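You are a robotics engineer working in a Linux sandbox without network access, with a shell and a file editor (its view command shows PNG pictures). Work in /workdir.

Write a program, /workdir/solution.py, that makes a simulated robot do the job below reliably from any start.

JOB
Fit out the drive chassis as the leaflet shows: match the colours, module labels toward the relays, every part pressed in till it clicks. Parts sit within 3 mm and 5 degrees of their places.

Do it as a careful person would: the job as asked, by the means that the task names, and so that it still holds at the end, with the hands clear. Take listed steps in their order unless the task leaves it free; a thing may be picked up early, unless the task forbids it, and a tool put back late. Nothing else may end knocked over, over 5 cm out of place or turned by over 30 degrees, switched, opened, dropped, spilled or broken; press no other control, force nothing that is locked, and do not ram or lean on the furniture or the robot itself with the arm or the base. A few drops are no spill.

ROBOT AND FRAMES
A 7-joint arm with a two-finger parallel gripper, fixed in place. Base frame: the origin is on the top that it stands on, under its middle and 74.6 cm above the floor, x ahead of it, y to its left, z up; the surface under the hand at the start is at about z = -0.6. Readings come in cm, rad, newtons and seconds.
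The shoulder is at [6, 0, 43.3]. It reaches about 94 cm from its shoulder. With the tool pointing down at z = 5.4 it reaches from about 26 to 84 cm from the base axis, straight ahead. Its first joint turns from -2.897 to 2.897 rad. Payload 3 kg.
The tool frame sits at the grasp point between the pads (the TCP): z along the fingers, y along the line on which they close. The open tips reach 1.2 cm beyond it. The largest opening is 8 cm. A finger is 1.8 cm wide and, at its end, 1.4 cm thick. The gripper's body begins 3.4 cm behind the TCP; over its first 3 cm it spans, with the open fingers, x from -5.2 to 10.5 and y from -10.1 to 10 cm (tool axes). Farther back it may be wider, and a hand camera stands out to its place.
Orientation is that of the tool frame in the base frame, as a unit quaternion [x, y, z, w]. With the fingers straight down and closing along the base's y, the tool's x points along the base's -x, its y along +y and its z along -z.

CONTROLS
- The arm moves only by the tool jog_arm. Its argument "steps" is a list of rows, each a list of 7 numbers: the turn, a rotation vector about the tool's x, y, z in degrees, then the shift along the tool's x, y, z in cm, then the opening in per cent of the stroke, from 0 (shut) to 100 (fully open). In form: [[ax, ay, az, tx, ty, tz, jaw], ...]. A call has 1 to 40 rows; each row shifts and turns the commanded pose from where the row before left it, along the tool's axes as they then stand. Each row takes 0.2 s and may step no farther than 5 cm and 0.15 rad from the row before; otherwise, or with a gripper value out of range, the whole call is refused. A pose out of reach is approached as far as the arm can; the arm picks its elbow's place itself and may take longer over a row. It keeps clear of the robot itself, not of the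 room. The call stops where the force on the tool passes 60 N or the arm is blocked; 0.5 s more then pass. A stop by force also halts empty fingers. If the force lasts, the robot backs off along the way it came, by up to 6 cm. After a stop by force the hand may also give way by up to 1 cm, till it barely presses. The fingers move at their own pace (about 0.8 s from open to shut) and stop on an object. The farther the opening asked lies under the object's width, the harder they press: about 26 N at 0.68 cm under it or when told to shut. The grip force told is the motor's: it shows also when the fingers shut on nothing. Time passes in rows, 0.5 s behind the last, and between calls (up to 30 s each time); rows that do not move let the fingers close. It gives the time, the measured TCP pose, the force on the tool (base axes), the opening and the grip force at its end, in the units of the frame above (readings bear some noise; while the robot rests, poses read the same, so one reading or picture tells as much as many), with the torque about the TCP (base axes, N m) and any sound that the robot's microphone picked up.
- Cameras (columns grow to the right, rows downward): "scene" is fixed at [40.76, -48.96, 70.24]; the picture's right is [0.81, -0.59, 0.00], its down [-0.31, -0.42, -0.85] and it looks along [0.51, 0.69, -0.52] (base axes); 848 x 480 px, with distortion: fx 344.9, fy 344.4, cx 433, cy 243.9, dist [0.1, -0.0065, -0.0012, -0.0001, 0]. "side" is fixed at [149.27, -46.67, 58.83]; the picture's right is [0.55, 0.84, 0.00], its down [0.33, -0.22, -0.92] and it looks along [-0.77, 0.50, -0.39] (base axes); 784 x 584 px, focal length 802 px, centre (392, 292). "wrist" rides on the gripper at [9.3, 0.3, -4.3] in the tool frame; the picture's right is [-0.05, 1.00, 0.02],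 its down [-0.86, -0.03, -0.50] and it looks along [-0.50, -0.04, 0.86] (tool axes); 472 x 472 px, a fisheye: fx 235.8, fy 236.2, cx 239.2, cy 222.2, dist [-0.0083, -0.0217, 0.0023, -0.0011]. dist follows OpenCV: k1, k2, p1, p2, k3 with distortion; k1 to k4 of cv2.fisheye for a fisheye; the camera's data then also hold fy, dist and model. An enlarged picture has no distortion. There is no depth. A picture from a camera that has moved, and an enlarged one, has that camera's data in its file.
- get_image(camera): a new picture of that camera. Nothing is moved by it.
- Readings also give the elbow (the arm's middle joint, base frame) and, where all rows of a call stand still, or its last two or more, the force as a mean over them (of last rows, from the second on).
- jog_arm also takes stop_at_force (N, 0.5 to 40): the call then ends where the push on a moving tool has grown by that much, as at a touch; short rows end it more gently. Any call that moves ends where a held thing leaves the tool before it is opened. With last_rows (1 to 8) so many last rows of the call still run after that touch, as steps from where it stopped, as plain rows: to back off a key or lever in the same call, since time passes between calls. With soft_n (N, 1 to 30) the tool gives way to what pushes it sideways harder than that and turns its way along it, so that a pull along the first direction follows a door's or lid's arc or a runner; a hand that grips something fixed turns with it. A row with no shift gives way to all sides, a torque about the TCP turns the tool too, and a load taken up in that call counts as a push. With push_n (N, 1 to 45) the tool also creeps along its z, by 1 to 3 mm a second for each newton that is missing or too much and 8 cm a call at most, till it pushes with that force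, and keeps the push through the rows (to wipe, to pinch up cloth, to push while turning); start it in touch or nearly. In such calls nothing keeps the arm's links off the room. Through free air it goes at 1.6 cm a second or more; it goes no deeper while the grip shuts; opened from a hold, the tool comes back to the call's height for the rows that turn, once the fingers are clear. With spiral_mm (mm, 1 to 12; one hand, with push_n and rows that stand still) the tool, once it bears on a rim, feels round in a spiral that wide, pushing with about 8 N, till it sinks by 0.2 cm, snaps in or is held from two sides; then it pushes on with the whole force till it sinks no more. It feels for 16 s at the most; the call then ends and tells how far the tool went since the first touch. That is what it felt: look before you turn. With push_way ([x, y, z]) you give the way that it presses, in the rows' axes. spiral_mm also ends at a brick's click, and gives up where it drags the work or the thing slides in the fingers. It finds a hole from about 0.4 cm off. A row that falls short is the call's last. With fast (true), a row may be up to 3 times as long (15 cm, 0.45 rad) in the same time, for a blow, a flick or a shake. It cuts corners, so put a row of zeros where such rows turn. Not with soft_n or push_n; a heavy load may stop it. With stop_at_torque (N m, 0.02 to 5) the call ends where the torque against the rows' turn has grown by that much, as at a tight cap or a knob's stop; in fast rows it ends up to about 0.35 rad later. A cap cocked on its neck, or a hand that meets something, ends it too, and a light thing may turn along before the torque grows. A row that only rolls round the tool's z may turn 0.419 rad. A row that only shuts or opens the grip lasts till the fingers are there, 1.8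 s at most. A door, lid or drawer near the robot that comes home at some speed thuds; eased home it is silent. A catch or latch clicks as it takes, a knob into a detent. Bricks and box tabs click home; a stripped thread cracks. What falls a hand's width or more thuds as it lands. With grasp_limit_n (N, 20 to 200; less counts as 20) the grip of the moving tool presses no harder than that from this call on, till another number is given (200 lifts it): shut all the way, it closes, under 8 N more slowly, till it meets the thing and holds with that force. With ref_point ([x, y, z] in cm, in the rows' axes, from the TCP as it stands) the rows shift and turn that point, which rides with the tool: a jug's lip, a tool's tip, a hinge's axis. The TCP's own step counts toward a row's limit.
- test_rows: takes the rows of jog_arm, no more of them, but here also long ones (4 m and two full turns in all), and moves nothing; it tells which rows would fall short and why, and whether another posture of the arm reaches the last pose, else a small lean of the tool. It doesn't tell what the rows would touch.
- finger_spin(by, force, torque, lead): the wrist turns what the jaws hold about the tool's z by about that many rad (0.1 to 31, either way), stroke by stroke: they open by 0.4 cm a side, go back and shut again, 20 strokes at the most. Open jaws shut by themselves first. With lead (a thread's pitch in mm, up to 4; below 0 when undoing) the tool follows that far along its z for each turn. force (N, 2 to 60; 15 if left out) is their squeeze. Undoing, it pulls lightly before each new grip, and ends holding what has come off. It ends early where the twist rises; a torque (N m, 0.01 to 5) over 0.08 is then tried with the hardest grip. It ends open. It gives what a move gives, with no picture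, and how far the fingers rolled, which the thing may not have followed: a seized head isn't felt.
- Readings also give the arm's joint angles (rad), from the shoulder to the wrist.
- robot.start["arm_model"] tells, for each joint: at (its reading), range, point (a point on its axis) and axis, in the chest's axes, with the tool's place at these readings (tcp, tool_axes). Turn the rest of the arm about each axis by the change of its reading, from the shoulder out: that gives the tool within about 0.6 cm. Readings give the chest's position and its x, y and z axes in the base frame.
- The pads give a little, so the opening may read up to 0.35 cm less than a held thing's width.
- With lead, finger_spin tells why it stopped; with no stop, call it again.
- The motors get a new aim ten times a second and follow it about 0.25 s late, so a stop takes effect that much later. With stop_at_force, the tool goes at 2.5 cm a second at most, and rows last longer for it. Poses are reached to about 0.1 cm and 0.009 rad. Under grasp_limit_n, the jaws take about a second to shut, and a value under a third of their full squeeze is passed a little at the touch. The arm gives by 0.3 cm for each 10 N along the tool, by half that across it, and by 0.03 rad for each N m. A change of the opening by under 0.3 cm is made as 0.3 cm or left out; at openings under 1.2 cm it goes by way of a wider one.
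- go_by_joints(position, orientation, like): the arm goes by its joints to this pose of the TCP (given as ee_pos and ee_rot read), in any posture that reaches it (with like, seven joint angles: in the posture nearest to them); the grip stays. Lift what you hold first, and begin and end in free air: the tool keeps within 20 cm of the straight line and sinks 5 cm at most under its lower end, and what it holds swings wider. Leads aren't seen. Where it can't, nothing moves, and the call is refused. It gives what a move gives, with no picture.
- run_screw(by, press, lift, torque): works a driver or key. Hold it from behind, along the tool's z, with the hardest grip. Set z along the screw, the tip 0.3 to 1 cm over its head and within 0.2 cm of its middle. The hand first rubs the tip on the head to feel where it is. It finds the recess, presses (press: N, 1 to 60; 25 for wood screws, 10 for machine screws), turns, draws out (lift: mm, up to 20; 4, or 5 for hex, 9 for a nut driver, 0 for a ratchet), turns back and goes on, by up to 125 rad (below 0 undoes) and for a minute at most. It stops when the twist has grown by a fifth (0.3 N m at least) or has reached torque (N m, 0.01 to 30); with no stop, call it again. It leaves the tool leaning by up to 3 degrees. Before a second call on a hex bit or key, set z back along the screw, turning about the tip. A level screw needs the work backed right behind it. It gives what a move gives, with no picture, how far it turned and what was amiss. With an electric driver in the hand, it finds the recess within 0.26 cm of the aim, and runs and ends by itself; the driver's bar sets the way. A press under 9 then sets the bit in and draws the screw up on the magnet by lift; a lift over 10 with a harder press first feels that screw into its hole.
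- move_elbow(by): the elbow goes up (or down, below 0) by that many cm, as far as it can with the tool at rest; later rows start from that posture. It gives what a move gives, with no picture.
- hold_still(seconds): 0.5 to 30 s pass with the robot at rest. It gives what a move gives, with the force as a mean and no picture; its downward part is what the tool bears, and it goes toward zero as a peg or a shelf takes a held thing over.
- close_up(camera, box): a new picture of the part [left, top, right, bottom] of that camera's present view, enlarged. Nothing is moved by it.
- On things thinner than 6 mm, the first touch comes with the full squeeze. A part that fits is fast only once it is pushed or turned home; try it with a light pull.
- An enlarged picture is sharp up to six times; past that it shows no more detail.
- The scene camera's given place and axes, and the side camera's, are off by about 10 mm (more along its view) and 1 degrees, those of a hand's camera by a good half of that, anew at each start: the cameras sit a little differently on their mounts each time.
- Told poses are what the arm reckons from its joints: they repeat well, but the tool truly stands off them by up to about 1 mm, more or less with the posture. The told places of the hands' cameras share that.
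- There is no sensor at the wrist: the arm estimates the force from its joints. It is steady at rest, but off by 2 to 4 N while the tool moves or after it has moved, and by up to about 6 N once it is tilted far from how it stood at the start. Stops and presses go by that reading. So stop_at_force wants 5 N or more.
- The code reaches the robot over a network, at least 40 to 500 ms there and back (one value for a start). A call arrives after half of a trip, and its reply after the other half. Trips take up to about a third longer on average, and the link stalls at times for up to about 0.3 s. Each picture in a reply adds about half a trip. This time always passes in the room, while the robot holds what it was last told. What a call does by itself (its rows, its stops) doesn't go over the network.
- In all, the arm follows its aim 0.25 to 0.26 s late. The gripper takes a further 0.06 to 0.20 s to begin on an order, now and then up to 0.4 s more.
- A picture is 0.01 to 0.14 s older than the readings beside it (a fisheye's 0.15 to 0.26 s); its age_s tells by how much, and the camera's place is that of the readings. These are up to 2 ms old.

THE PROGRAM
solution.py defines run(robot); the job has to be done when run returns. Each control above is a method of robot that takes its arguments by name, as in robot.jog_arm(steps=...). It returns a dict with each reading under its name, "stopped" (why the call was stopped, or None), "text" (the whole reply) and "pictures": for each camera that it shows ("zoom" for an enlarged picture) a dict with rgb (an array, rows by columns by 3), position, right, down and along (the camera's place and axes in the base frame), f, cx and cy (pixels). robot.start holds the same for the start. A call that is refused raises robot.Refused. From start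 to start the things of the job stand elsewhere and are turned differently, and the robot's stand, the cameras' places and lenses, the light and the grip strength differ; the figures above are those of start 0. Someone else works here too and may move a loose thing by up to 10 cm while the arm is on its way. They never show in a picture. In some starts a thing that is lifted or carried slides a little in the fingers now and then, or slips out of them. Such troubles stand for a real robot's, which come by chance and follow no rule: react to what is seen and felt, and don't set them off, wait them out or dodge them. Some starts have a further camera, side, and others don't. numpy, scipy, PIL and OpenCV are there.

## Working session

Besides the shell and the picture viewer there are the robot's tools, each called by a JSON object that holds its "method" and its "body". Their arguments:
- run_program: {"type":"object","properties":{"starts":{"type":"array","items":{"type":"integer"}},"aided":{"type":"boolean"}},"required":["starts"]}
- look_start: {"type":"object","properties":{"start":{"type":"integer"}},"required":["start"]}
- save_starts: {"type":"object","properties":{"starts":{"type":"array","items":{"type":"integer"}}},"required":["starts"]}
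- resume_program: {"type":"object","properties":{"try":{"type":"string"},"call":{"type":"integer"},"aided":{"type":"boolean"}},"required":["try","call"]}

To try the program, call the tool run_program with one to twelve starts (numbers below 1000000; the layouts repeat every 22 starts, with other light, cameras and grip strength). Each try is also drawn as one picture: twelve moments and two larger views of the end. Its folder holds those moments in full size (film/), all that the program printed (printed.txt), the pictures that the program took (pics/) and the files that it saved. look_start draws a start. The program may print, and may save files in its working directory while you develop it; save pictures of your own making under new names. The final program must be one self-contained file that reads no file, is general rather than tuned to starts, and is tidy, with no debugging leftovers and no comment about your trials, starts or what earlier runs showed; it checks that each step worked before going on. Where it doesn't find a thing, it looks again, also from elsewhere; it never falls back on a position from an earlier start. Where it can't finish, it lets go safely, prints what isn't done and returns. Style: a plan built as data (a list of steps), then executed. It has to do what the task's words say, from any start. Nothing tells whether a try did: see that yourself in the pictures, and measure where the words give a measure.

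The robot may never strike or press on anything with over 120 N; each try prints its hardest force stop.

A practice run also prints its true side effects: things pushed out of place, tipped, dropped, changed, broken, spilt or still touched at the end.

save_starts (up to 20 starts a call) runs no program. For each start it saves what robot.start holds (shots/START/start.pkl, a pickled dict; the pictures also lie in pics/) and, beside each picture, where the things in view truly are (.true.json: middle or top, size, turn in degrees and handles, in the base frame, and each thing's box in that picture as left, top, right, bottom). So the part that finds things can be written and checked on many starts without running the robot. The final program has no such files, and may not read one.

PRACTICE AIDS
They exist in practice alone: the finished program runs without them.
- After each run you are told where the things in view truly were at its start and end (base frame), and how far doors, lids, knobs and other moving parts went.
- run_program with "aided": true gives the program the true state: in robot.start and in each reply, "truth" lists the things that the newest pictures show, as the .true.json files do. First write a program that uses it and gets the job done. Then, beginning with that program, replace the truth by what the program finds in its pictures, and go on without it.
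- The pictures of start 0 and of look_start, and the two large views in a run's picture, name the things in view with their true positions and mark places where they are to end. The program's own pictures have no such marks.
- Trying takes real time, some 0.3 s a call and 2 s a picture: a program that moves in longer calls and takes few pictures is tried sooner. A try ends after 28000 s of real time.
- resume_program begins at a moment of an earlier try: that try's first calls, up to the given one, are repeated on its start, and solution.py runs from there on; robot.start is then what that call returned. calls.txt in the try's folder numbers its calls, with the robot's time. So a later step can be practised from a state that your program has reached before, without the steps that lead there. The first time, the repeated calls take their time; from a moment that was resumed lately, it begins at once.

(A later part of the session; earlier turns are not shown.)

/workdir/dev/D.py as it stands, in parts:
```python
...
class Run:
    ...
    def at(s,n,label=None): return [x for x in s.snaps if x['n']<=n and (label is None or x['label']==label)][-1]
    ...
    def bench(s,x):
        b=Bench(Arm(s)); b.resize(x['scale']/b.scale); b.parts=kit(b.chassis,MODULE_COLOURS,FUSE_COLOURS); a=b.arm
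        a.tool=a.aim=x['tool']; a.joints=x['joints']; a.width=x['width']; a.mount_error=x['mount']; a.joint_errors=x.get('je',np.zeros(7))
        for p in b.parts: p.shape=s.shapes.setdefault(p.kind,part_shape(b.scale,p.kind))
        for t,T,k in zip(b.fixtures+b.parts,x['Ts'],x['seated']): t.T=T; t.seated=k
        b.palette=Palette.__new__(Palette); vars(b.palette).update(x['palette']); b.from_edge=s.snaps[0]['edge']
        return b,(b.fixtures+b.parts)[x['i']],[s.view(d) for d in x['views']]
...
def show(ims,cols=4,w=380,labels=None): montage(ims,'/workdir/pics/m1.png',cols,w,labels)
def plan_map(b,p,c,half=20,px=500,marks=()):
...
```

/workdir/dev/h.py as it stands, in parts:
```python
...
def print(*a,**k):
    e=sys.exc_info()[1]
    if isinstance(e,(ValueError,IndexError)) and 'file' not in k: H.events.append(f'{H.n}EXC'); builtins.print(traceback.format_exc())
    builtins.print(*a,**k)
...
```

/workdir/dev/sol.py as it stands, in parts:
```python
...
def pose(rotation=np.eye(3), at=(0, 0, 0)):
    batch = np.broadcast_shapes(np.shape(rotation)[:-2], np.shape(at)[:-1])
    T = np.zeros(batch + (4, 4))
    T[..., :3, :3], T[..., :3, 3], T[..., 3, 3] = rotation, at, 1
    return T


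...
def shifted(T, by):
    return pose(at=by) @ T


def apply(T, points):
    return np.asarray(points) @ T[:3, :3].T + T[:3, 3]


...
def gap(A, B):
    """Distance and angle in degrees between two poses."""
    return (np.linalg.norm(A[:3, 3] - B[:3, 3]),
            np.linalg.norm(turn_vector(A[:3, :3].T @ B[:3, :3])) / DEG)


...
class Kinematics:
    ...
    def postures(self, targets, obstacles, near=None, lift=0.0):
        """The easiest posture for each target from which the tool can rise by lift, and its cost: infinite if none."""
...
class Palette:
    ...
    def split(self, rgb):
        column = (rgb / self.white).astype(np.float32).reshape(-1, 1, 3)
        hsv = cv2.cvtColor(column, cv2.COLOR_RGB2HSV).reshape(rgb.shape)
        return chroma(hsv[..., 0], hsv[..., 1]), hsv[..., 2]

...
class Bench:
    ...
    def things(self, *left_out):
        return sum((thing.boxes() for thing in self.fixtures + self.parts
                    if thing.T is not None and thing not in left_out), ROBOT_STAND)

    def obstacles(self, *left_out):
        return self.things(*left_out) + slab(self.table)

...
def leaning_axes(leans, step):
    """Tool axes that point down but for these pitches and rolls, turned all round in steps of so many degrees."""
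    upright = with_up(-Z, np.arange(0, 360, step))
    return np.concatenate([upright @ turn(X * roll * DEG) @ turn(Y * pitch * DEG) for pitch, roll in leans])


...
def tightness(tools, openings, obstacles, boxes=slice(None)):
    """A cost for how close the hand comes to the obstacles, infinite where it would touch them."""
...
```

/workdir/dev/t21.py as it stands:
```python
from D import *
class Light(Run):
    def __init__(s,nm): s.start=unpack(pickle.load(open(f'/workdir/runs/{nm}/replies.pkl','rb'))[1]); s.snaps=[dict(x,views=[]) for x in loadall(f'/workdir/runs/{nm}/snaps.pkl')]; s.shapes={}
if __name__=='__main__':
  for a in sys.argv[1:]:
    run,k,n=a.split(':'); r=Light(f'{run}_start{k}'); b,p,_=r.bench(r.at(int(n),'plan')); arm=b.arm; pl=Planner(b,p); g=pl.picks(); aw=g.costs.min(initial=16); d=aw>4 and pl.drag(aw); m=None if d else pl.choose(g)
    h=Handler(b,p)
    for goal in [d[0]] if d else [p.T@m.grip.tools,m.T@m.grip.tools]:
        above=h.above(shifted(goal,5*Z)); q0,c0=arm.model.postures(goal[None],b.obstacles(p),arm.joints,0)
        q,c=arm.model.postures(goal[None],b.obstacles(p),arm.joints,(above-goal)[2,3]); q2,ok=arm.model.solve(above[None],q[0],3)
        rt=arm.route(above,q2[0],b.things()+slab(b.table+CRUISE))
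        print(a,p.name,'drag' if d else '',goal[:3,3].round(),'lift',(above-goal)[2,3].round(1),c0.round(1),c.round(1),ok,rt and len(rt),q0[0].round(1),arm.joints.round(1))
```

{"method": "run_program", "body": {"starts": [215,216,218,219,221,222,223,228,231,232,239,242]}}

```text
start 215: the program ran to its end; ended at 1788 s after 1268 calls; force stops 1, the hardest at 72 N; side effects: none; picture: runs/026_start215/film.png
truly, at the start (base frame, cm): drive chassis middle [38.8, 39.8, 2.0], turned -57.0 degrees; white power module middle [56.4, 7.1, 1.0], turned 127.0 degrees; orange drive module middle [61.5, 32.4, 1.0], turned -27.0 degrees; yellow drive module middle [70.3, 17.6, 1.0], turned 164.0 degrees; teal drive module middle [42.4, 6.3, 1.0], turned -145.0 degrees; white terminal plug middle [35.6, 62.6, 0.6], turned 107.0 degrees; orange terminal plug middle [32.7, 66.3, 0.6], turned 48.0 degrees; yellow terminal plug middle [13.6, 68.6, 0.6], turned -72.0 degrees; teal terminal plug middle [31.2, 73.1, 0.6], turned -45.0 degrees; plug-in relay middle [24.0, 55.7, 2.9], turned -51.0 degrees; plug-in relay middle [16.9, 64.3, 2.9], turned 125.0 degrees; plug-in relay middle [17.9, 50.7, 2.9], turned -51.0 degrees; red flat fuse middle [24.0, 47.7, 0.3], turned -28.0 degrees; blue flat fuse middle [19.4, 44.4, 0.3], turned -48.0 degrees; clock battery middle [8.7, 59.5, 3.2], turned 170.0 degrees; chassis module board middle [51.5, 19.3, 0.8], turned 132.0 degrees
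truly, at the end (base frame, cm): drive chassis middle [38.8, 39.8, 2.0], turned -57.0 degrees; white power module middle [37.4, 48.2, 4.3], turned -57.0 degrees; orange drive module middle [40.2, 43.8, 4.3], turned -57.0 degrees; yellow drive module middle [43.0, 39.5, 4.3], turned -57.0 degrees; teal drive module middle [45.8, 35.1, 4.3], turned -57.0 degrees; white terminal plug middle [38.4, 48.8, 7.7], turned -57.0 degrees; orange terminal plug middle [41.2, 44.5, 7.7], turned 123.0 degrees; yellow terminal plug middle [44.0, 40.1, 7.7], turned -56.0 degrees; teal terminal plug middle [46.8, 35.7, 7.7], turned -57.0 degrees; plug-in relay middle [30.5, 44.4, 3.4], turned -57.0 degrees; plug-in relay middle [34.8, 37.9, 3.4], turned 123.0 degrees; plug-in relay middle [32.7, 41.2, 3.4], turned 123.0 degrees; red flat fuse middle [36.7, 35.0, 2.9], turned -57.0 degrees; blue flat fuse middle [38.2, 32.6, 2.9], turned -57.0 degrees; clock battery middle [39.9, 29.9, 2.9], turned 8.0 degrees
1268 1822 ++++++++++++++

start 216: the program ran to its end; ended at 2530 s after 1847 calls; force stops 1, the hardest at 60 N; side effects: none; picture: runs/026_start216/film.png
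truly, at the start (base frame, cm): drive chassis middle [45.7, 37.4, 1.8], turned -138.0 degrees; white power module middle [39.6, 8.7, 0.8], turned 23.0 degrees; orange drive module middle [56.9, 24.6, 0.8], turned -53.0 degrees; yellow drive module middle [66.2, 9.8, 3.7], turned 120.0 degrees; teal drive module middle [46.3, 19.3, 0.8], turned 101.0 degrees; white terminal plug middle [40.5, 64.7, 0.3], turned -23.0 degrees; orange terminal plug middle [45.0, 56.7, 0.3], turned -13.0 degrees; yellow terminal plug middle [23.8, 59.4, 2.0], turned 135.0 degrees; teal terminal plug middle [31.5, 72.5, 0.3], turned -137.0 degrees; plug-in relay middle [28.3, 55.5, 2.8], turned -41.0 degrees; plug-in relay middle [19.4, 63.4, 2.8], turned -41.0 degrees; plug-in relay middle [22.8, 49.2, 2.8], turned -41.0 degrees; red flat fuse middle [11.3, 67.5, 0.0], turned 118.0 degrees; blue flat fuse middle [28.4, 44.4, 0.0], turned 35.0 degrees; clock battery middle [11.7, 58.6, 3.2], turned -13.0 degrees; drive chassis leaflet middle [18.7, 17.2, 12.8], turned 121.0 degrees
truly, at the end (base frame, cm): drive chassis middle [45.2, 36.8, 1.8], turned -139.0 degrees; white power module middle [53.8, 39.7, 4.3], turned -138.0 degrees; orange drive module middle [49.7, 36.0, 4.3], turned -139.0 degrees; yellow drive module middle [45.5, 32.3, 4.3], turned -138.0 degrees; teal drive module middle [41.3, 28.6, 4.3], turned -138.0 degrees; white terminal plug middle [54.7, 38.7, 7.9], turned 42.0 degrees; orange terminal plug middle [50.5, 35.0, 7.9], turned -138.0 degrees; yellow terminal plug middle [46.3, 31.4, 7.9], turned 42.0 degrees; teal terminal plug middle [42.2, 27.7, 7.9], turned -139.0 degrees; plug-in relay middle [48.8, 46.3, 3.3], turned -139.0 degrees; plug-in relay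 middle [45.7, 43.6, 3.3], turned 42.0 degrees; plug-in relay middle [42.5, 40.8, 3.3], turned 41.0 degrees; red flat fuse middle [39.7, 38.3, 2.8], turned 42.0 degrees; blue flat fuse middle [37.4, 36.4, 2.8], turned 41.0 degrees; clock battery middle [34.9, 34.1, 2.8], turned 107.0 degrees
1847 2404 ++++++++++++++ 266s 366s 383:lie where it did 513s 515:t in the fingers 660s 819s 1079s 1410s 1575s

start 218: the program ran to its end; ended at 1986 s after 1395 calls; force stops 0; side effects: none; picture: runs/026_start218/film.png
truly, at the start (base frame, cm): drive chassis middle [56.5, 19.7, 1.8], turned 105.0 degrees; white power module middle [53.9, -9.6, 3.6], turned 102.0 degrees; orange drive module middle [63.8, 1.3, 3.6], turned 104.0 degrees; yellow drive module middle [73.8, 3.8, 0.8], turned 26.0 degrees; teal drive module middle [49.7, -20.9, 0.8], turned 77.0 degrees; white terminal plug middle [62.4, 56.0, 0.3], turned -166.0 degrees; orange terminal plug middle [66.0, 52.5, 0.3], turned 76.0 degrees; yellow terminal plug middle [51.5, 44.3, 2.0], turned 101.0 degrees; teal terminal plug middle [64.5, 47.1, 0.3], turned -176.0 degrees; plug-in relay middle [52.5, 38.5, 2.8], turned -80.0 degrees; plug-in relay middle [50.5, 50.1, 2.8], turned -80.0 degrees; plug-in relay middle [35.7, 37.2, 0.6], turned -47.0 degrees; red flat fuse middle [34.0, 50.6, 0.0], turned 30.0 degrees; blue flat fuse middle [42.3, 55.3, 0.0], turned -28.0 degrees; clock battery middle [43.3, 49.0, 3.1], turned -34.0 degrees; drive chassis leaflet middle [26.3, 15.4, 12.8], turned 100.0 degrees
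truly, at the end (base frame, cm): drive chassis middle [56.5, 19.7, 1.8], turned 105.0 degrees; white power module middle [55.2, 10.8, 4.2], turned 105.0 degrees; orange drive module middle [53.8, 16.1, 4.2], turned 105.0 degrees; yellow drive module middle [52.4, 21.5, 4.2], turned 105.0 degrees; teal drive module middle [51.0, 26.8, 4.2], turned 105.0 degrees; white terminal plug middle [54.0, 10.5, 7.8], turned -75.0 degrees; orange terminal plug middle [52.6, 15.8, 7.8], turned 105.0 degrees; yellow terminal plug middle [51.2, 21.1, 7.8], turned 104.0 degrees; teal terminal plug middle [49.7, 26.5, 7.8], turned 105.0 degrees; plug-in relay middle [62.2, 16.4, 3.3], turned -75.0 degrees; plug-in relay middle [61.2, 20.3, 3.3], turned 105.0 degrees; plug-in relay middle [63.3, 12.4, 3.2], turned 105.0 degrees; red flat fuse middle [60.3, 24.0, 2.8], turned 105.0 degrees; blue flat fuse middle [59.5, 26.8, 2.8], turned 105.0 degrees; clock battery middle [58.7, 30.0, 2.8], turned 118.0 degrees; chassis module board middle [58.8, -4.2, 0.5], turned 104.0 degrees
1395 1922 ++++++++++++++ 1133:r in the fingers 1214:lie where it did

start 219: the program ran to its end; ended at 1650 s after 1161 calls; force stops 0; side effects: none; picture: runs/026_start219/film.png
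truly, at the start (base frame, cm): drive chassis middle [57.3, 27.0, 1.9], turned 0.0 degrees; white power module middle [47.8, -6.8, 3.7], turned 102.0 degrees; orange drive module middle [55.5, 10.9, 1.6], turned 97.0 degrees; yellow drive module middle [70.5, 4.6, 1.0], turned 110.0 degrees; teal drive module middle [46.2, 0.8, 3.7], turned 102.0 degrees; white terminal plug middle [61.8, 61.9, 0.5], turned -21.0 degrees; orange terminal plug middle [57.9, 39.7, 0.5], turned -88.0 degrees; yellow terminal plug middle [54.1, 50.4, 2.1], turned -90.0 degrees; teal terminal plug middle [66.8, 50.7, 0.5], turned -168.0 degrees; plug-in relay middle [54.1, 44.8, 2.8], turned -90.0 degrees; plug-in relay middle [54.0, 56.0, 2.8], turned -90.0 degrees; plug-in relay middle [46.2, 44.8, 2.8], turned -90.0 degrees; red flat fuse middle [38.8, 41.1, 0.2], turned 95.0 degrees; blue flat fuse middle [38.2, 44.3, 0.2], turned -99.0 degrees; clock battery middle [47.2, 57.0, 3.2], turned 109.0 degrees; drive chassis leaflet middle [25.7, 24.8, 13.0], turned 90.0 degrees
truly, at the end (base frame, cm): drive chassis middle [57.3, 27.0, 1.9], turned 0.0 degrees; white power module middle [49.5, 30.4, 4.2], turned 0.0 degrees; orange drive module middle [54.7, 30.4, 4.2], turned 0.0 degrees; yellow drive module middle [59.9, 30.4, 4.2], turned 0.0 degrees; teal drive module middle [65.1, 30.3, 4.2], turned 0.0 degrees; white terminal plug middle [49.5, 31.6, 7.6], turned 180.0 degrees; orange terminal plug middle [54.7, 31.6, 7.6], turned -180.0 degrees; yellow terminal plug middle [59.9, 31.6, 7.6], turned 180.0 degrees; teal terminal plug middle [65.1, 31.6, 7.6], turned 179.0 degrees; plug-in relay middle [48.9, 22.6, 3.4], turned 0.0 degrees; plug-in relay middle [56.7, 22.6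, 3.3], turned 180.0 degrees; plug-in relay middle [52.8, 22.6, 3.4], turned 180.0 degrees; red flat fuse middle [60.2, 22.5, 2.8], turned 0.0 degrees; blue flat fuse middle [63.0, 22.5, 2.8], turned 0.0 degrees; clock battery middle [66.1, 22.5, 2.8], turned -140.0 degrees; chassis module board middle [52.7, -1.8, 0.7], turned 102.0 degrees
1161 1600 ++++++++++++++

start 221: the program ran to its end; ended at 1793 s after 1436 calls; force stops 1, the hardest at 74 N; side effects: none; picture: runs/026_start221/film.png
truly, at the start (base frame, cm): drive chassis middle [56.5, 22.2, 1.7], turned 154.0 degrees; white power module middle [44.3, -12.8, 0.7], turned 140.0 degrees; orange drive module middle [70.2, 4.9, 2.4], turned -80.0 degrees; yellow drive module middle [67.0, -11.2, 3.5], turned 101.0 degrees; teal drive module middle [43.0, -3.9, 0.7], turned 140.0 degrees; white terminal plug middle [63.0, 52.1, 0.2], turned -141.0 degrees; orange terminal plug middle [55.4, 54.0, 1.9], turned 99.0 degrees; yellow terminal plug middle [49.8, 46.8, 1.9], turned -77.0 degrees; teal terminal plug middle [65.2, 45.0, 0.2], turned 129.0 degrees; plug-in relay middle [51.1, 41.2, 2.6], turned -77.0 degrees; plug-in relay middle [48.4, 52.4, 2.6], turned -77.0 degrees; plug-in relay middle [37.7, 32.7, 0.5], turned 178.0 degrees; red flat fuse middle [32.8, 56.4, -0.1], turned -78.0 degrees; blue flat fuse middle [42.1, 44.0, 2.0], turned -77.0 degrees; clock battery middle [38.0, 53.1, 3.0], turned -34.0 degrees; drive chassis leaflet middle [25.5, 16.3, 12.7], turned 105.0 degrees
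truly, at the end (base frame, cm): drive chassis middle [56.2, 22.1, 1.7], turned 154.0 degrees; white power module middle [61.9, 15.5, 4.1], turned 154.0 degrees; orange drive module middle [57.1, 17.9, 4.1], turned 154.0 degrees; yellow drive module middle [52.3, 20.3, 4.1], turned 154.0 degrees; teal drive module middle [47.5, 22.6, 4.1], turned 154.0 degrees; white terminal plug middle [61.4, 14.4, 7.6], turned -26.0 degrees; orange terminal plug middle [56.6, 16.7, 7.6], turned -26.0 degrees; yellow terminal plug middle [51.8, 19.1, 7.6], turned -26.0 degrees; teal terminal plug middle [46.9, 21.4, 7.6], turned -26.0 degrees; plug-in relay middle [62.4, 24.2, 3.1], turned -26.0 degrees; plug-in relay middle [58.7, 26.0, 3.1], turned -26.0 degrees; plug-in relay middle [66.0, 22.5, 3.1], turned -26.0 degrees; red flat fuse middle [55.5, 27.6, 2.7], turned 154.0 degrees; blue flat fuse middle [52.9, 28.9, 2.6], turned 154.0 degrees; clock battery middle [50.0, 30.3, 2.6], turned 30.0 degrees
1436 1888 ++++++++++++++ 361:lie where it did

start 222: the program ran to its end; ended at 1912 s after 1375 calls; force stops 0; side effects: none; picture: runs/026_start222/film.png
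truly, at the start (base frame, cm): drive chassis middle [36.3, 42.3, 1.7], turned 46.0 degrees; white power module middle [56.4, 2.2, 0.7], turned 173.0 degrees; orange drive module middle [62.2, 37.5, 0.7], turned 179.0 degrees; yellow drive module middle [69.0, 15.4, 0.7], turned -44.0 degrees; teal drive module middle [33.8, 19.2, 1.8], turned 38.0 degrees; white terminal plug middle [37.1, 69.8, 0.2], turned -64.0 degrees; orange terminal plug middle [32.0, 70.1, 0.2], turned 38.0 degrees; yellow terminal plug middle [19.4, 62.8, 2.0], turned 39.0 degrees; teal terminal plug middle [28.4, 74.0, 0.2], turned 129.0 degrees; plug-in relay middle [24.0, 66.5, 2.7], turned -140.0 degrees; plug-in relay middle [14.8, 59.0, 2.7], turned 39.0 degrees; plug-in relay middle [13.5, 47.8, 0.5], turned -78.0 degrees; red flat fuse middle [3.1, 61.8, -0.1], turned -50.0 degrees; blue flat fuse middle [25.6, 56.9, 2.0], turned 39.0 degrees; clock battery middle [17.6, 51.3, 3.1], turned -146.0 degrees; drive chassis leaflet middle [13.9, 26.2, 12.7], turned 128.0 degrees
truly, at the end (base frame, cm): drive chassis middle [36.3, 42.3, 1.7], turned 46.0 degrees; white power module middle [27.9, 38.8, 4.2], turned 46.0 degrees; orange drive module middle [31.8, 42.8, 4.2], turned 46.0 degrees; yellow drive module middle [35.7, 46.8, 4.2], turned 46.0 degrees; teal drive module middle [39.6, 50.8, 4.2], turned 45.0 degrees; white terminal plug middle [27.0, 39.7, 7.8], turned 46.0 degrees; orange terminal plug middle [30.9, 43.7, 7.8], turned 46.0 degrees; yellow terminal plug middle [34.8, 47.7, 7.9], turned 46.0 degrees; teal terminal plug middle [38.7, 51.7, 7.8], turned 46.0 degrees; plug-in relay middle [33.6, 32.6, 3.3], turned -135.0 degrees; plug-in relay middle [39.3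, 38.5, 3.2], turned 46.0 degrees; plug-in relay middle [36.4, 35.5, 3.3], turned -134.0 degrees; red flat fuse middle [42.0, 41.2, 2.7], turned -135.0 degrees; blue flat fuse middle [44.0, 43.4, 2.7], turned 45.0 degrees; clock battery middle [46.4, 45.8, 2.7], turned -178.0 degrees
1375 1975 ++++++++++++++ 1184:it has moved 1205:it has moved

start 223: the program ran to its end; ended at 1625 s after 1087 calls; force stops 0; side effects: none; picture: runs/026_start223/film.png
truly, at the start (base frame, cm): drive chassis middle [34.3, 43.7, 1.3], turned 133.0 degrees; white power module middle [50.5, 28.0, 3.1], turned 137.0 degrees; orange drive module middle [48.4, 14.0, 3.1], turned 137.0 degrees; yellow drive module middle [55.2, 40.9, 0.4], turned -13.0 degrees; teal drive module middle [42.6, 19.4, 3.1], turned 137.0 degrees; white terminal plug middle [33.9, 61.4, -0.1], turned 42.0 degrees; orange terminal plug middle [29.1, 65.0, -0.1], turned -32.0 degrees; yellow terminal plug middle [16.7, 59.8, 1.6], turned 129.0 degrees; teal terminal plug middle [25.8, 60.6, 1.6], turned -47.0 degrees; plug-in relay middle [20.6, 55.7, 2.3], turned -47.0 degrees; plug-in relay middle [6.8, 66.5, 0.2], turned 21.0 degrees; plug-in relay middle [13.0, 42.2, 0.2], turned 156.0 degrees; red flat fuse middle [9.4, 43.5, -0.4], turned -71.0 degrees; blue flat fuse middle [-1.3, 58.2, -0.4], turned 55.0 degrees; clock battery middle [8.4, 59.6, 2.7], turned 54.0 degrees
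truly, at the end (base frame, cm): drive chassis middle [34.3, 43.7, 1.3], turned 133.0 degrees; white power module middle [37.3, 35.6, 3.7], turned 133.0 degrees; orange drive module middle [33.7, 39.5, 3.7], turned 133.0 degrees; yellow drive module middle [30.1, 43.4, 3.7], turned 133.0 degrees; teal drive module middle [26.5, 47.3, 3.7], turned 133.0 degrees; white terminal plug middle [36.4, 34.8, 7.2], turned -47.0 degrees; orange terminal plug middle [32.8, 38.7, 7.2], turned 133.0 degrees; yellow terminal plug middle [29.2, 42.5, 7.2], turned -47.0 degrees; teal terminal plug middle [25.6, 46.4, 7.2], turned 133.0 degrees; plug-in relay middle [38.1, 46.5, 2.8], turned -47.0 degrees; plug-in relay middle [40.7, 43.5, 2.8], turned -47.0 degrees; plug-in relay middle [43.5, 40.6, 2.8], turned 133.0 degrees; red flat fuse middle [35.6, 49.0, 2.3], turned 134.0 degrees; blue flat fuse middle [33.7, 51.1, 2.3], turned 134.0 degrees; clock battery middle [31.5, 53.5, 2.3], turned 46.0 degrees
1087 1610 ++++++++++++++ 654R

start 228: the program ran to its end; ended at 1534 s after 1156 calls; force stops 0; side effects: none; picture: runs/026_start228/film.png
truly, at the start (base frame, cm): drive chassis middle [58.7, 5.7, 1.9], turned 176.0 degrees; white power module middle [41.0, -17.9, 3.7], turned 70.0 degrees; orange drive module middle [54.9, -14.3, 3.7], turned 70.0 degrees; yellow drive module middle [67.1, -17.7, 0.9], turned 72.0 degrees; teal drive module middle [34.7, -25.1, 2.7], turned -109.0 degrees; white terminal plug middle [74.3, 18.7, 0.5], turned 83.0 degrees; orange terminal plug middle [78.0, 30.3, 0.5], turned -101.0 degrees; yellow terminal plug middle [63.1, 33.2, 2.1], turned -102.0 degrees; teal terminal plug middle [61.7, 19.9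, 0.5], turned 58.0 degrees; plug-in relay middle [62.0, 27.5, 2.9], turned -102.0 degrees; plug-in relay middle [64.3, 38.8, 2.9], turned 73.0 degrees; plug-in relay middle [45.2, 25.4, 0.7], turned -80.0 degrees; red flat fuse middle [45.6, 29.5, 0.2], turned -90.0 degrees; blue flat fuse middle [73.2, 47.3, 0.2], turned 46.0 degrees; clock battery middle [57.5, 42.6, 3.2], turned 124.0 degrees; drive chassis leaflet middle [29.4, 12.7, 12.9], turned 78.0 degrees
truly, at the end (base frame, cm): drive chassis middle [58.7, 5.7, 1.9], turned 176.0 degrees; white power module middle [66.5, 1.6, 4.3], turned 176.0 degrees; orange drive module middle [61.1, 2.0, 4.3], turned 176.0 degrees; yellow drive module middle [55.7, 2.4, 4.3], turned 176.0 degrees; teal drive module middle [50.4, 2.8, 4.3], turned 176.0 degrees; white terminal plug middle [66.4, 0.3, 7.8], turned 176.0 degrees; orange terminal plug middle [61.0, 0.8, 7.8], turned 176.0 degrees; yellow terminal plug middle [55.7, 1.1, 7.8], turned -4.0 degrees; teal terminal plug middle [50.3, 1.6, 7.8], turned 176.0 degrees; plug-in relay middle [59.6, 10.3, 3.4], turned -4.0 degrees; plug-in relay middle [67.7, 9.7, 3.4], turned 176.0 degrees; plug-in relay middle [63.7, 10.0, 3.4], turned -4.0 degrees; red flat fuse middle [56.0, 10.6, 2.9], turned 176.0 degrees; blue flat fuse middle [53.1, 10.7, 2.9], turned 175.0 degrees; clock battery middle [49.8, 11.0, 2.9], turned -104.0 degrees
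1156 1547 ++++++++++++++ 1087:it has moved

start 231: the program ran to its end; ended at 1817 s after 1341 calls; force stops 0; side effects: none; picture: runs/026_start231/film.png
truly, at the start (base frame, cm): drive chassis middle [46.9, 36.7, 1.5], turned 111.0 degrees; white power module middle [58.6, 3.0, 3.3], turned 133.0 degrees; orange drive module middle [67.2, 26.2, 2.2], turned 17.0 degrees; yellow drive module middle [67.3, 11.2, 3.3], turned 133.0 degrees; teal drive module middle [52.1, -5.4, 0.5], turned 68.0 degrees; white terminal plug middle [35.0, 70.8, 0.0], turned -128.0 degrees; orange terminal plug middle [46.4, 61.3, 0.0], turned -88.0 degrees; yellow terminal plug middle [36.3, 48.0, 0.0], turned -71.0 degrees; teal terminal plug middle [42.9, 65.6, 0.0], turned 103.0 degrees; plug-in relay middle [19.3, 65.2, 0.3], turned -155.0 degrees; plug-in relay middle [25.3, 61.8, 2.4], turned -54.0 degrees; plug-in relay middle [12.2, 60.0, 0.3], turned 32.0 degrees; red flat fuse middle [13.7, 47.6, -0.3], turned 109.0 degrees; blue flat fuse middle [22.8, 39.5, -0.3], turned 138.0 degrees; clock battery middle [17.0, 59.7, 2.8], turned -107.0 degrees; drive chassis leaflet middle [21.1, 19.5, 12.5], turned 126.0 degrees
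truly, at the end (base frame, cm): drive chassis middle [46.9, 36.7, 1.5], turned 111.0 degrees; white power module middle [46.5, 27.9, 3.9], turned 111.0 degrees; orange drive module middle [44.6, 32.9, 3.9], turned 111.0 degrees; yellow drive module middle [42.7, 38.0, 3.9], turned 111.0 degrees; teal drive module middle [40.8, 43.0, 3.9], turned 110.0 degrees; white terminal plug middle [45.3, 27.4, 7.4], turned 111.0 degrees; orange terminal plug middle [43.5, 32.5, 7.4], turned -70.0 degrees; yellow terminal plug middle [41.5, 37.5, 7.4], turned -70.0 degrees; teal terminal plug middle [39.6, 42.6, 7.4], turned -70.0 degrees; plug-in relay middle [52.9, 34.0, 2.9], turned 110.0 degrees; plug-in relay middle [51.4, 37.8, 2.9], turned -69.0 degrees; plug-in relay middle [54.3, 30.2, 2.9], turned 111.0 degrees; red flat fuse middle [50.2, 41.2, 2.4], turned 110.0 degrees; blue flat fuse middle [49.1, 43.9, 2.4], turned 110.0 degrees; clock battery middle [48.0, 47.0, 2.4], turned -140.0 degrees
1341 1790 ++++++++++++++ 781s

start 232: the program ran to its end; ended at 2015 s after 1340 calls; force stops 0; side effects: none; picture: runs/026_start232/film.png
truly, at the start (base frame, cm): drive chassis middle [40.7, 43.4, 1.9], turned 124.0 degrees; white power module middle [51.0, 13.2, 3.7], turned 116.0 degrees; orange drive module middle [61.2, 39.1, 0.9], turned 65.0 degrees; yellow drive module middle [61.8, 18.4, 3.7], turned 116.0 degrees; teal drive module middle [37.1, 19.2, 2.0], turned -143.0 degrees; white terminal plug middle [40.3, 71.6, 0.4], turned -165.0 degrees; orange terminal plug middle [27.9, 79.6, 0.4], turned 165.0 degrees; yellow terminal plug middle [23.1, 62.9, 2.1], turned -64.0 degrees; teal terminal plug middle [38.6, 60.3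, 0.4], turned 129.0 degrees; plug-in relay middle [30.9, 53.8, 0.7], turned -127.0 degrees; plug-in relay middle [17.3, 72.9, 0.7], turned 19.0 degrees; plug-in relay middle [18.2, 47.0, 0.7], turned -36.0 degrees; red flat fuse middle [14.2, 62.4, 2.2], turned -64.0 degrees; blue flat fuse middle [-1.1, 51.1, 0.1], turned 2.0 degrees; clock battery middle [11.5, 64.4, 3.2], turned -160.0 degrees; drive chassis leaflet middle [17.5, 26.8, 12.9], turned 127.0 degrees
truly, at the end (base frame, cm): drive chassis middle [40.7, 43.4, 1.9], turned 124.0 degrees; white power module middle [42.4, 34.8, 4.3], turned 124.0 degrees; orange drive module middle [39.3, 39.2, 4.3], turned 124.0 degrees; yellow drive module middle [36.3, 43.7, 4.3], turned 124.0 degrees; teal drive module middle [33.2, 48.2, 4.3], turned 124.0 degrees; white terminal plug middle [41.3, 34.0, 7.8], turned -56.0 degrees; orange terminal plug middle [38.3, 38.5, 7.8], turned 124.0 degrees; yellow terminal plug middle [35.2, 43.0, 7.8], turned -56.0 degrees; teal terminal plug middle [32.2, 47.5, 7.8], turned -56.0 degrees; plug-in relay middle [44.8, 45.6, 3.4], turned 124.0 degrees; plug-in relay middle [47.1, 42.2, 3.3], turned -56.0 degrees; plug-in relay middle [49.4, 38.8, 3.3], turned -56.0 degrees; red flat fuse middle [42.8, 48.6, 2.9], turned -56.0 degrees; blue flat fuse middle [41.2, 51.0, 2.9], turned 124.0 degrees; clock battery middle [39.3, 53.8, 2.9], turned -158.0 degrees
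1340 1957 ++++++++++++++

start 239: the program ran to its end; ended at 2286 s after 1485 calls; force stops 0; side effects: none; picture: runs/026_start239/film.png
truly, at the start (base frame, cm): drive chassis middle [52.5, 30.8, 1.9], turned -127.0 degrees; white power module middle [80.3, 43.1, 3.2], turned -119.0 degrees; orange drive module middle [70.8, 44.2, 3.8], turned -120.0 degrees; yellow drive module middle [47.7, 50.8, 1.0], turned -36.0 degrees; teal drive module middle [60.4, 50.1, 3.8], turned -120.0 degrees; white terminal plug middle [24.0, 15.2, 0.5], turned -35.0 degrees; orange terminal plug middle [33.8, 25.0, 0.5], turned -154.0 degrees; yellow terminal plug middle [35.9, 10.5, 2.2], turned -112.0 degrees; teal terminal plug middle [30.3, 28.3, 0.5], turned 173.0 degrees; plug-in relay middle [45.3, 19.3, 0.8], turned -29.0 degrees; plug-in relay middle [33.6, 5.1, 2.9], turned 67.0 degrees; plug-in relay middle [47.2, -4.6, 0.8], turned 51.0 degrees; red flat fuse middle [43.2, -6.9, 0.2], turned 73.0 degrees; blue flat fuse middle [38.1, -5.1, 0.2], turned -113.0 degrees; clock battery middle [41.2, 2.9, 3.3], turned -19.0 degrees; drive chassis leaflet middle [70.0, 10.1, 13.0], turned -127.0 degrees
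truly, at the end (base frame, cm): drive chassis middle [52.5, 30.8, 1.9], turned -127.0 degrees; white power module middle [60.2, 35.1, 4.4], turned -127.0 degrees; orange drive module middle [56.9, 30.8, 4.4], turned -127.0 degrees; yellow drive module middle [53.6, 26.5, 4.4], turned -127.0 degrees; teal drive module middle [50.3, 22.2, 4.4], turned -127.0 degrees; white terminal plug middle [61.2, 34.4, 7.9], turned 53.0 degrees; orange terminal plug middle [57.9, 30.0, 7.9], turned 52.0 degrees; yellow terminal plug middle [54.6, 25.7, 7.9], turned -127.0 degrees; teal terminal plug middle [51.4, 21.4, 7.9], turned -127.0 degrees; plug-in relay middle [49.1, 34.0, 3.4], turned 53.0 degrees; plug-in relay middle [54.0, 40.5, 3.4], turned 53.0 degrees; plug-in relay middle [51.6, 37.3, 3.4], turned 53.0 degrees; red flat fuse middle [46.9, 31.1, 2.9], turned -127.0 degrees; blue flat fuse middle [45.2, 28.8, 2.9], turned -127.0 degrees; clock battery middle [43.1, 26.2, 2.9], turned -176.0 degrees; drive chassis leaflet middle [70.0, 10.1, 13.0], turned -127.0 degrees
1485 2103 ++++++++++++++ 319:n't where it was 511:lie where it did 1482: is out of reach 1482: is out of reach

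start 242: the program ran to its end; ended at 2433 s after 1728 calls; force stops 1, the hardest at 60 N; side effects: none; picture: runs/026_start242/film.png
truly, at the start (base frame, cm): drive chassis middle [50.7, 13.8, 1.6], turned 103.0 degrees; white power module middle [12.3, 35.1, 0.6], turned -37.0 degrees; orange drive module middle [31.4, 6.8, 0.6], turned 31.0 degrees; yellow drive module middle [34.8, 18.3, 0.6], turned 175.0 degrees; teal drive module middle [30.4, 40.4, 0.6], turned -96.0 degrees; white terminal plug middle [65.1, 0.9, 0.1], turned -105.0 degrees; orange terminal plug middle [79.7, 4.0, 1.8], turned -7.0 degrees; yellow terminal plug middle [64.1, 18.6, 0.1], turned -146.0 degrees; teal terminal plug middle [73.6, -1.3, 0.1], turned 140.0 degrees; plug-in relay middle [87.6, 13.8, 0.4], turned 105.0 degrees; plug-in relay middle [80.9, 11.1, 2.6], turned 171.0 degrees; plug-in relay middle [79.6, 29.2, 0.4], turned -130.0 degrees; red flat fuse middle [71.8, 29.7, -0.1], turned 170.0 degrees; blue flat fuse middle [67.9, 30.6, -0.1], turned -97.0 degrees; clock battery middle [82.5, 21.2, 2.9], turned -165.0 degrees; chassis plug board middle [75.4, 13.5, 0.3], turned -9.0 degrees
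truly, at the end (base frame, cm): drive chassis middle [50.7, 13.8, 1.6], turned 103.0 degrees; white power module middle [49.3, 5.1, 4.0], turned 103.0 degrees; orange drive module middle [48.0, 10.4, 4.0], turned 103.0 degrees; yellow drive module middle [46.8, 15.6, 4.0], turned 103.0 degrees; teal drive module middle [45.5, 20.9, 4.0], turned 103.0 degrees; white terminal plug middle [48.0, 4.8, 7.5], turned 103.0 degrees; orange terminal plug middle [46.8, 10.1, 7.6], turned -77.0 degrees; yellow terminal plug middle [45.5, 15.3, 7.5], turned 103.0 degrees; teal terminal plug middle [44.3, 20.6, 7.6], turned 104.0 degrees; plug-in relay middle [56.3, 10.4, 3.1], turned -76.0 degrees; plug-in relay middle [55.4, 14.3, 3.1], turned -77.0 degrees; plug-in relay middle [57.3, 6.4, 3.1], turned -77.0 degrees; red flat fuse middle [54.6, 17.9, 2.6], turned -77.0 degrees; blue flat fuse middle [53.9, 20.7, 2.6], turned -77.0 degrees; clock battery middle [53.1, 23.9, 2.6], turned 66.0 degrees
1728 2229 ++++++++++++++ 242:lie where it did 1393:lie where it did
```

```bash
cd /workdir/dev && export OMP_NUM_THREADS=1 OPENBLAS_NUM_THREADS=1; cat > t44.py <<'EOF'
from t21 import *
r=Light('026_start239'); home=r.snaps[0]['Ts'][2]; b,p,_=r.bench(r.snaps[-1]); tray=b.trays[0]; arm=b.arm
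print(gap(tray.T,home),tray.T[:3,3],home[:3,3],arm.model.shoulder)
for y in (2.5,6,9):
  for lean in ((0,0),(-20,0),(20,0),(-20,12)):
    tools=pose(leaning_axes([lean],15),apply(tray.T,(0,y,3.2))); way=apply(home,(0,y,3.2))-tools[0,:3,3]
    print(y,lean,tools[0,:3,3].round(),way.round(1),[np.min(tightness(at,np.zeros(len(at)),b.things(tray))+arm.model.postures(at,b.obstacles(),lift=10)[1]).round(1) for at in (tools,shifted(tools,way))])
ims=[plan_map(r.bench(r.at(n,'plan'))[0],None,np.array([66,44]),24,420) for n in (295,400)]+[plan_map(b,tray,np.array([66,44]),24,420,[(tray.T[:3,3],(home-tray.T)[:3,3])])]
show(ims,3,420)
EOF
python3 t44.py; grep -E "DRAG white" /workdir/runs/026_start239/log.txt | cut -c1-140;  W=90 ./lg 026_start239 296 310 'sight'; W=90 ./lg 023_start195 299 313 'sight';  W=90 ./lg 020_start173 297 311 'sight'
```

```text
(np.float64(6.155340007256251), np.float64(12.853109087403752)) [61.837 52.511 -0.272] [67.7   50.638 -0.29 ] [ 6.01   0.001 43.28 ]
2.5 (0, 0) [64. 51.  3.] [ 6.2 -1.4 -0. ] [np.float64(1.0), np.float64(inf)]
2.5 (-20, 0) [64. 51.  3.] [ 6.2 -1.4 -0. ] [np.float64(0.2), np.float64(0.4)]
2.5 (20, 0) [64. 51.  3.] [ 6.2 -1.4 -0. ] [np.float64(0.2), np.float64(0.4)]
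2.5 (-20, 12) [64. 51.  3.] [ 6.2 -1.4 -0. ] [np.float64(0.2), np.float64(0.4)]
6 (0, 0) [66. 48.  3.] [ 6.7 -0.8 -0. ] [np.float64(1.4), np.float64(inf)]
6 (-20, 0) [66. 48.  3.] [ 6.7 -0.8 -0. ] [np.float64(0.2), np.float64(1.3)]
6 (20, 0) [66. 48.  3.] [ 6.7 -0.8 -0. ] [np.float64(0.2), np.float64(1.3)]
6 (-20, 12) [66. 48.  3.] [ 6.7 -0.8 -0. ] [np.float64(0.3), np.float64(0.9)]
9 (0, 0) [68. 46.  3.] [ 7.  -0.2 -0. ] [np.float64(2.1), np.float64(inf)]
9 (-20, 0) [68. 46.  3.] [ 7.  -0.2 -0. ] [np.float64(0.3), np.float64(inf)]
9 (20, 0) [68. 46.  3.] [ 7.  -0.2 -0. ] [np.float64(0.2), np.float64(inf)]
9 (-20, 12) [68. 46.  3.] [ 7.  -0.2 -0. ] [np.float64(0.3), np.float64(2.1)]
[222] DRAG white module 16.0 None
[222] DRAG white module 16.0 None
[222] DRAG white module inf ('[79.27 42.07  8.46] up[-0.63 -0.21 -0.75]', array([-4.5 , -7.79,  0.  ]))
[256] DRAG white module 16.0 None
[256] DRAG white module 16.0 ('[77.84 39.84  5.33] up[-0.33  0.21 -0.92]', array([-9.,  0.,  0.]))
[284] DRAG white module 16.0 ('[77.84 39.84  5.33] up[-0.33  0.21 -0.92]', array([-9.,  0.,  0.]))
[368] DRAG white module 5.1 None
[296] . jog 2 30.0 [77.78 40. 5.39] F [-1. -2. 11.] w 0.0 2 
[297] . jog 3 30.0 [77.09 39.97 5.4 ] F [ 8. -1. 9.] w 0.0 2 
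[298] . jog 3 30.0 [76.16 40.01 5.41] F [ 7. -0. 9.] w 0.0 3 
[299] . jog 3 30.0 [75.26 39.92 5.42] F [ 9. -0. 8.] w 0.0 2 
[300] . jog 3 30.0 [74.34 39.95 5.44] F [ 8. -1. 7.] w 0.0 3 
[301] . jog 3 30.0 [73.5 40. 5.43] F [ 7. -0. 10.] w 0.0 3 
[302] . jog 3 30.0 [72.59 39.96 5.45] F [ 8. -1. 10.] w 0.0 3 
[303] . jog 3 30.0 [71.74 39.96 5.45] F [9. 0. 9.] w 0.0 3 
[304] . jog 3 30.0 [70.82 39.99 5.45] F [ 7. -0. 11.] w 0.0 2 
[305] . jog 3 30.0 [69.88 39.96 5.45] F [ 8. 1. 12.] w 0.0 3 
[306] . jog 3 30.0 [69.06 39.96 5.45] F [ 9. 0. 12.] w 0.0 3 
[307] . jog 6 [68.56 39.95 6.69] F [3. 1. 2.] w 0.0 2 
[308] . jog 5 [68.65 39.86 11.71] F [0. 1. 0.] w 0.0 2 
[309] . go_ 0 [66.84 43.41 19.48] F [ 1. -0. 1.] w 0.0 3 
[310] . hol 0 [66.85 43.41 19.48] F [ 1. -0. 1.] w 0.0 3 
[300] . jog 1 [78.61 40.72 6.71] F [-1. -0. -1.] w 0.0 36 
[301] . jog 19 7 [78.7 40.74 5.56] F [-1. -1. 1.] w 0.0 36 stopped in row 16: touch
[302] . jog 2 30.0 [78.8 40.78 5.5 ] F [-3. -2. 11.] w 0.0 36 
[303] . jog 3 30.0 [77.97 41.04 5.59] F [4. 2. 9.] w 0.0 36 
[304] . jog 3 30.0 [77.02 41.07 5.58] F [ 5. -1. 10.] w 0.0 36 
[305] . jog 3 30.0 [75.92 41.29 5.58] F [ 0. -0. 9.] w 0.0 36 
[306] . jog 3 30.0 [75.09 41.45 5.62] F [ 5. -1. 9.] w 0.0 36 
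[307] . jog 3 30.0 [74.14 41.56 5.6 ] F [ 5. -2. 9.] w 0.0 36 
[308] . jog 3 30.0 [73.16 41.72 5.59] F [ 3. -1. 9.] w 0.0 36 
[309] . jog 3 30.0 [72.13 41.91 5.6 ] F [ 5. -1. 9.] w 0.0 36 
[310] . jog 3 30.0 [71.14 42.1 5.6 ] F [6. 0. 9.] w 0.0 36 
[311] . jog 3 30.0 [70.17 42.24 5.6 ] F [ 6. 0. 11.] w 0.0 36 
[312] . jog 3 30.0 [69.02 42.55 5.61] F [-1. -0. 12.] w 0.0 36 
[313] . jog 3 30.0 [68.22 42.67 5.6 ] F [ 4. 1. 13.] w 0.0 36 
[297] . jog 10 12 [78.43 40.24 6.93] F [0. 0. 4.] w 0.0 30 
[299] . jog 2 [78.43 40.23 6.6 ] F [1. 2. 4.] w 0.0 31 
[300] . jog 19 7 [78.47 40.28 5.54] F [-1. -0. 5.] w 0.0 30 stopped in row 14: touch
[301] . jog 2 30.0 [78.52 40.29 5.49] F [-2. -2. 11.] w 0.0 30 
[302] . jog 3 30.0 [77.76 40.62 5.57] F [ 5. 5. 10.] w 0.0 30 
[303] . jog 3 30.0 [76.96 40.59 5.61] F [ 6. 2. 11.] w 0.0 30 
[304] . jog 3 30.0 [75.91 40.82 5.59] F [ 2. 2. 12.] w 0.0 30 
[305] . jog 3 30.0 [75.02 40.89 5.6 ] F [ 4. -0. 12.] w 0.0 30 
[306] . jog 3 30.0 [74.17 41. 5.6 ] F [ 7. 1. 14.] w 0.0 31 
[307] . jog 3 30.0 [73.27 41.16 5.6 ] F [ 7. -0. 12.] w 0.0 30 
[308] . jog 3 30.0 [72.28 41.41 5.59] F [ 6. 1. 12.] w 0.0 31 
[309] . jog 3 30.0 [71.33 41.58 5.61] F [ 5. 0. 10.] w 0.0 30 
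[310] . jog 3 30.0 [70.26 41.75 5.61] F [ 0. 0. 12.] w 0.0 31 
[311] . jog 3 30.0 [69.36 41.94 5.6 ] F [ 4. -0. 12.] w 0.0 31 
```

View /workdir/pics/m1.png

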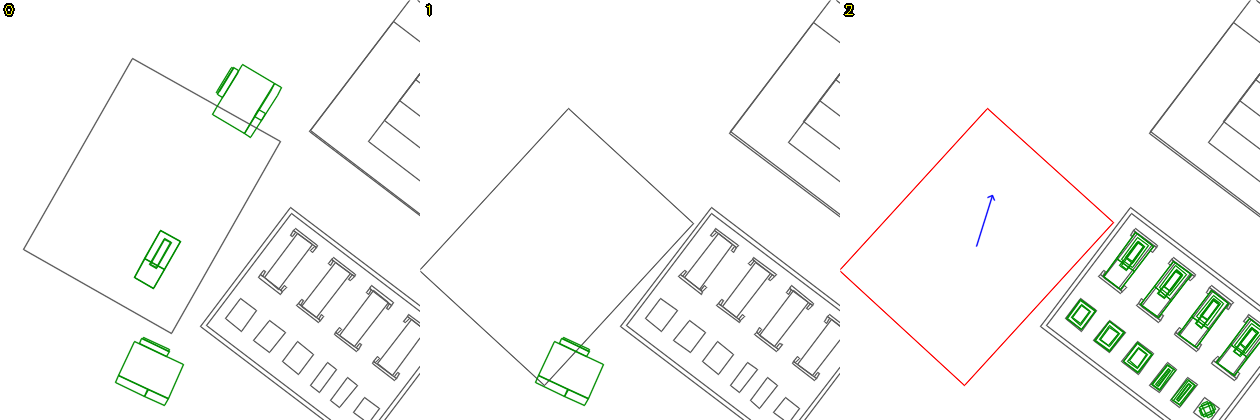

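```bash
cd /workdir/dev && export OMP_NUM_THREADS=1 OPENBLAS_NUM_THREADS=1; for r in /workdir/runs/025_*; do echo -n "${r: -3} "; grep -h -E "TRAY (OFF|BACK)" $r/log.txt | python3 -c "
import sys,re,numpy as np
print(*['%s %.1f'%(l.split()[2],np.linalg.norm(np.array(re.findall(r'\[(.*?)\]',l)[1].split(),float))) for l in sys.stdin])"; done; W=100 ./lg 025_start207 1234 1246 'sight|truth'; grep -A1 "^\[12[34][0-9]\] *truth chassis plug" /workdir/runs/025_start207/log.txt | grep truth
```

```text
193 OFF 4.4 BACK 0.1 OFF 4.4 BACK 0.4
194 OFF 0.0 BACK 0.0 OFF 0.1 BACK 0.1
199 OFF 4.3 BACK 0.2 OFF 4.4 BACK 0.1
203 OFF 0.0 BACK 0.0 OFF 0.1 BACK 0.1
204 OFF 0.3 BACK 0.3 OFF 0.1 BACK 0.1
205 OFF 0.4 BACK 0.4 OFF 0.7 BACK 0.7
207 OFF 3.9 BACK 0.9 OFF 4.2 BACK 2.4
208 OFF 4.2 BACK 0.2 OFF 3.6 BACK 0.8
211 OFF 4.4 BACK 0.2 OFF 3.8 BACK 0.7
212 OFF 4.5 BACK 0.2 OFF 4.2 BACK 0.2
214 OFF 0.0 BACK 0.0 OFF 0.0 BACK 0.0
220 OFF 4.0 OFF 4.3 BACK 0.5
[1234] . hol 0 [ 8.93 61.02 10.95] F [ 2. -3. 2.] w 0.0 6 
[1235] . jog 15 12 [ 8.94 60.96 3.96] F [ 0. -3. 4.] w 0.0 7 
[1236] . jog 19 7 [ 8.95 61.03 2.51] F [ 1. -1. 1.] w 0.0 7 stopped in row 17: touch
[1237] . jog 2 24.0 [ 8.94 61.04 2.5 ] F [ 1. -4. 12.] w 0.0 7 
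[1238] . jog 3 24.0 [ 9.19 60.86 2.53] F [-9. 2. 10.] w 0.0 6 
[1239] . jog 3 24.0 [10.18 60.55 2.51] F [-4. 4. 9.] w 0.0 7 
[1240] . jog 3 24.0 [10.7 60.02 2.51] F [-9. 4. 10.] w 0.0 7 
[1241] . jog 3 24.0 [11.72 59.65 2.5 ] F [-3. 3. 8.] w 0.0 6 
[1242] . jog 3 24.0 [12.13 59.27 2.5 ] F [-8. 5. 10.] w 0.0 7 
[1243] . jog 6 [12.6 58.9 3.95] F [ 1. -0. -0.] w 0.0 6 
[1244] . jog 6 [12.54 58.97 11.02] F [ 1. -2. -2.] w 0.0 6 
[1245] . go_ 0 [ 7.36 61.98 17.47] F [ 0. -2. -0.] w 0.0 7 
[1246] . hol 0 [ 7.36 61.97 17.45] F [ 0. -2. -1.] w 0.0 6 
[1238]    truth chassis plug board (10.7, 62.9, 0.3) 138.0 0
[1239]    truth chassis plug board (11.3, 62.8, 0.3) 140.0 0
[1241]    truth chassis plug board (11.8, 62.7, 0.3) 141.0 0
[1242]    truth chassis plug board (11.9, 62.7, 0.3) 141.0 0
[1243]    truth chassis plug board (11.9, 62.7, 0.4) 141.0 0
```

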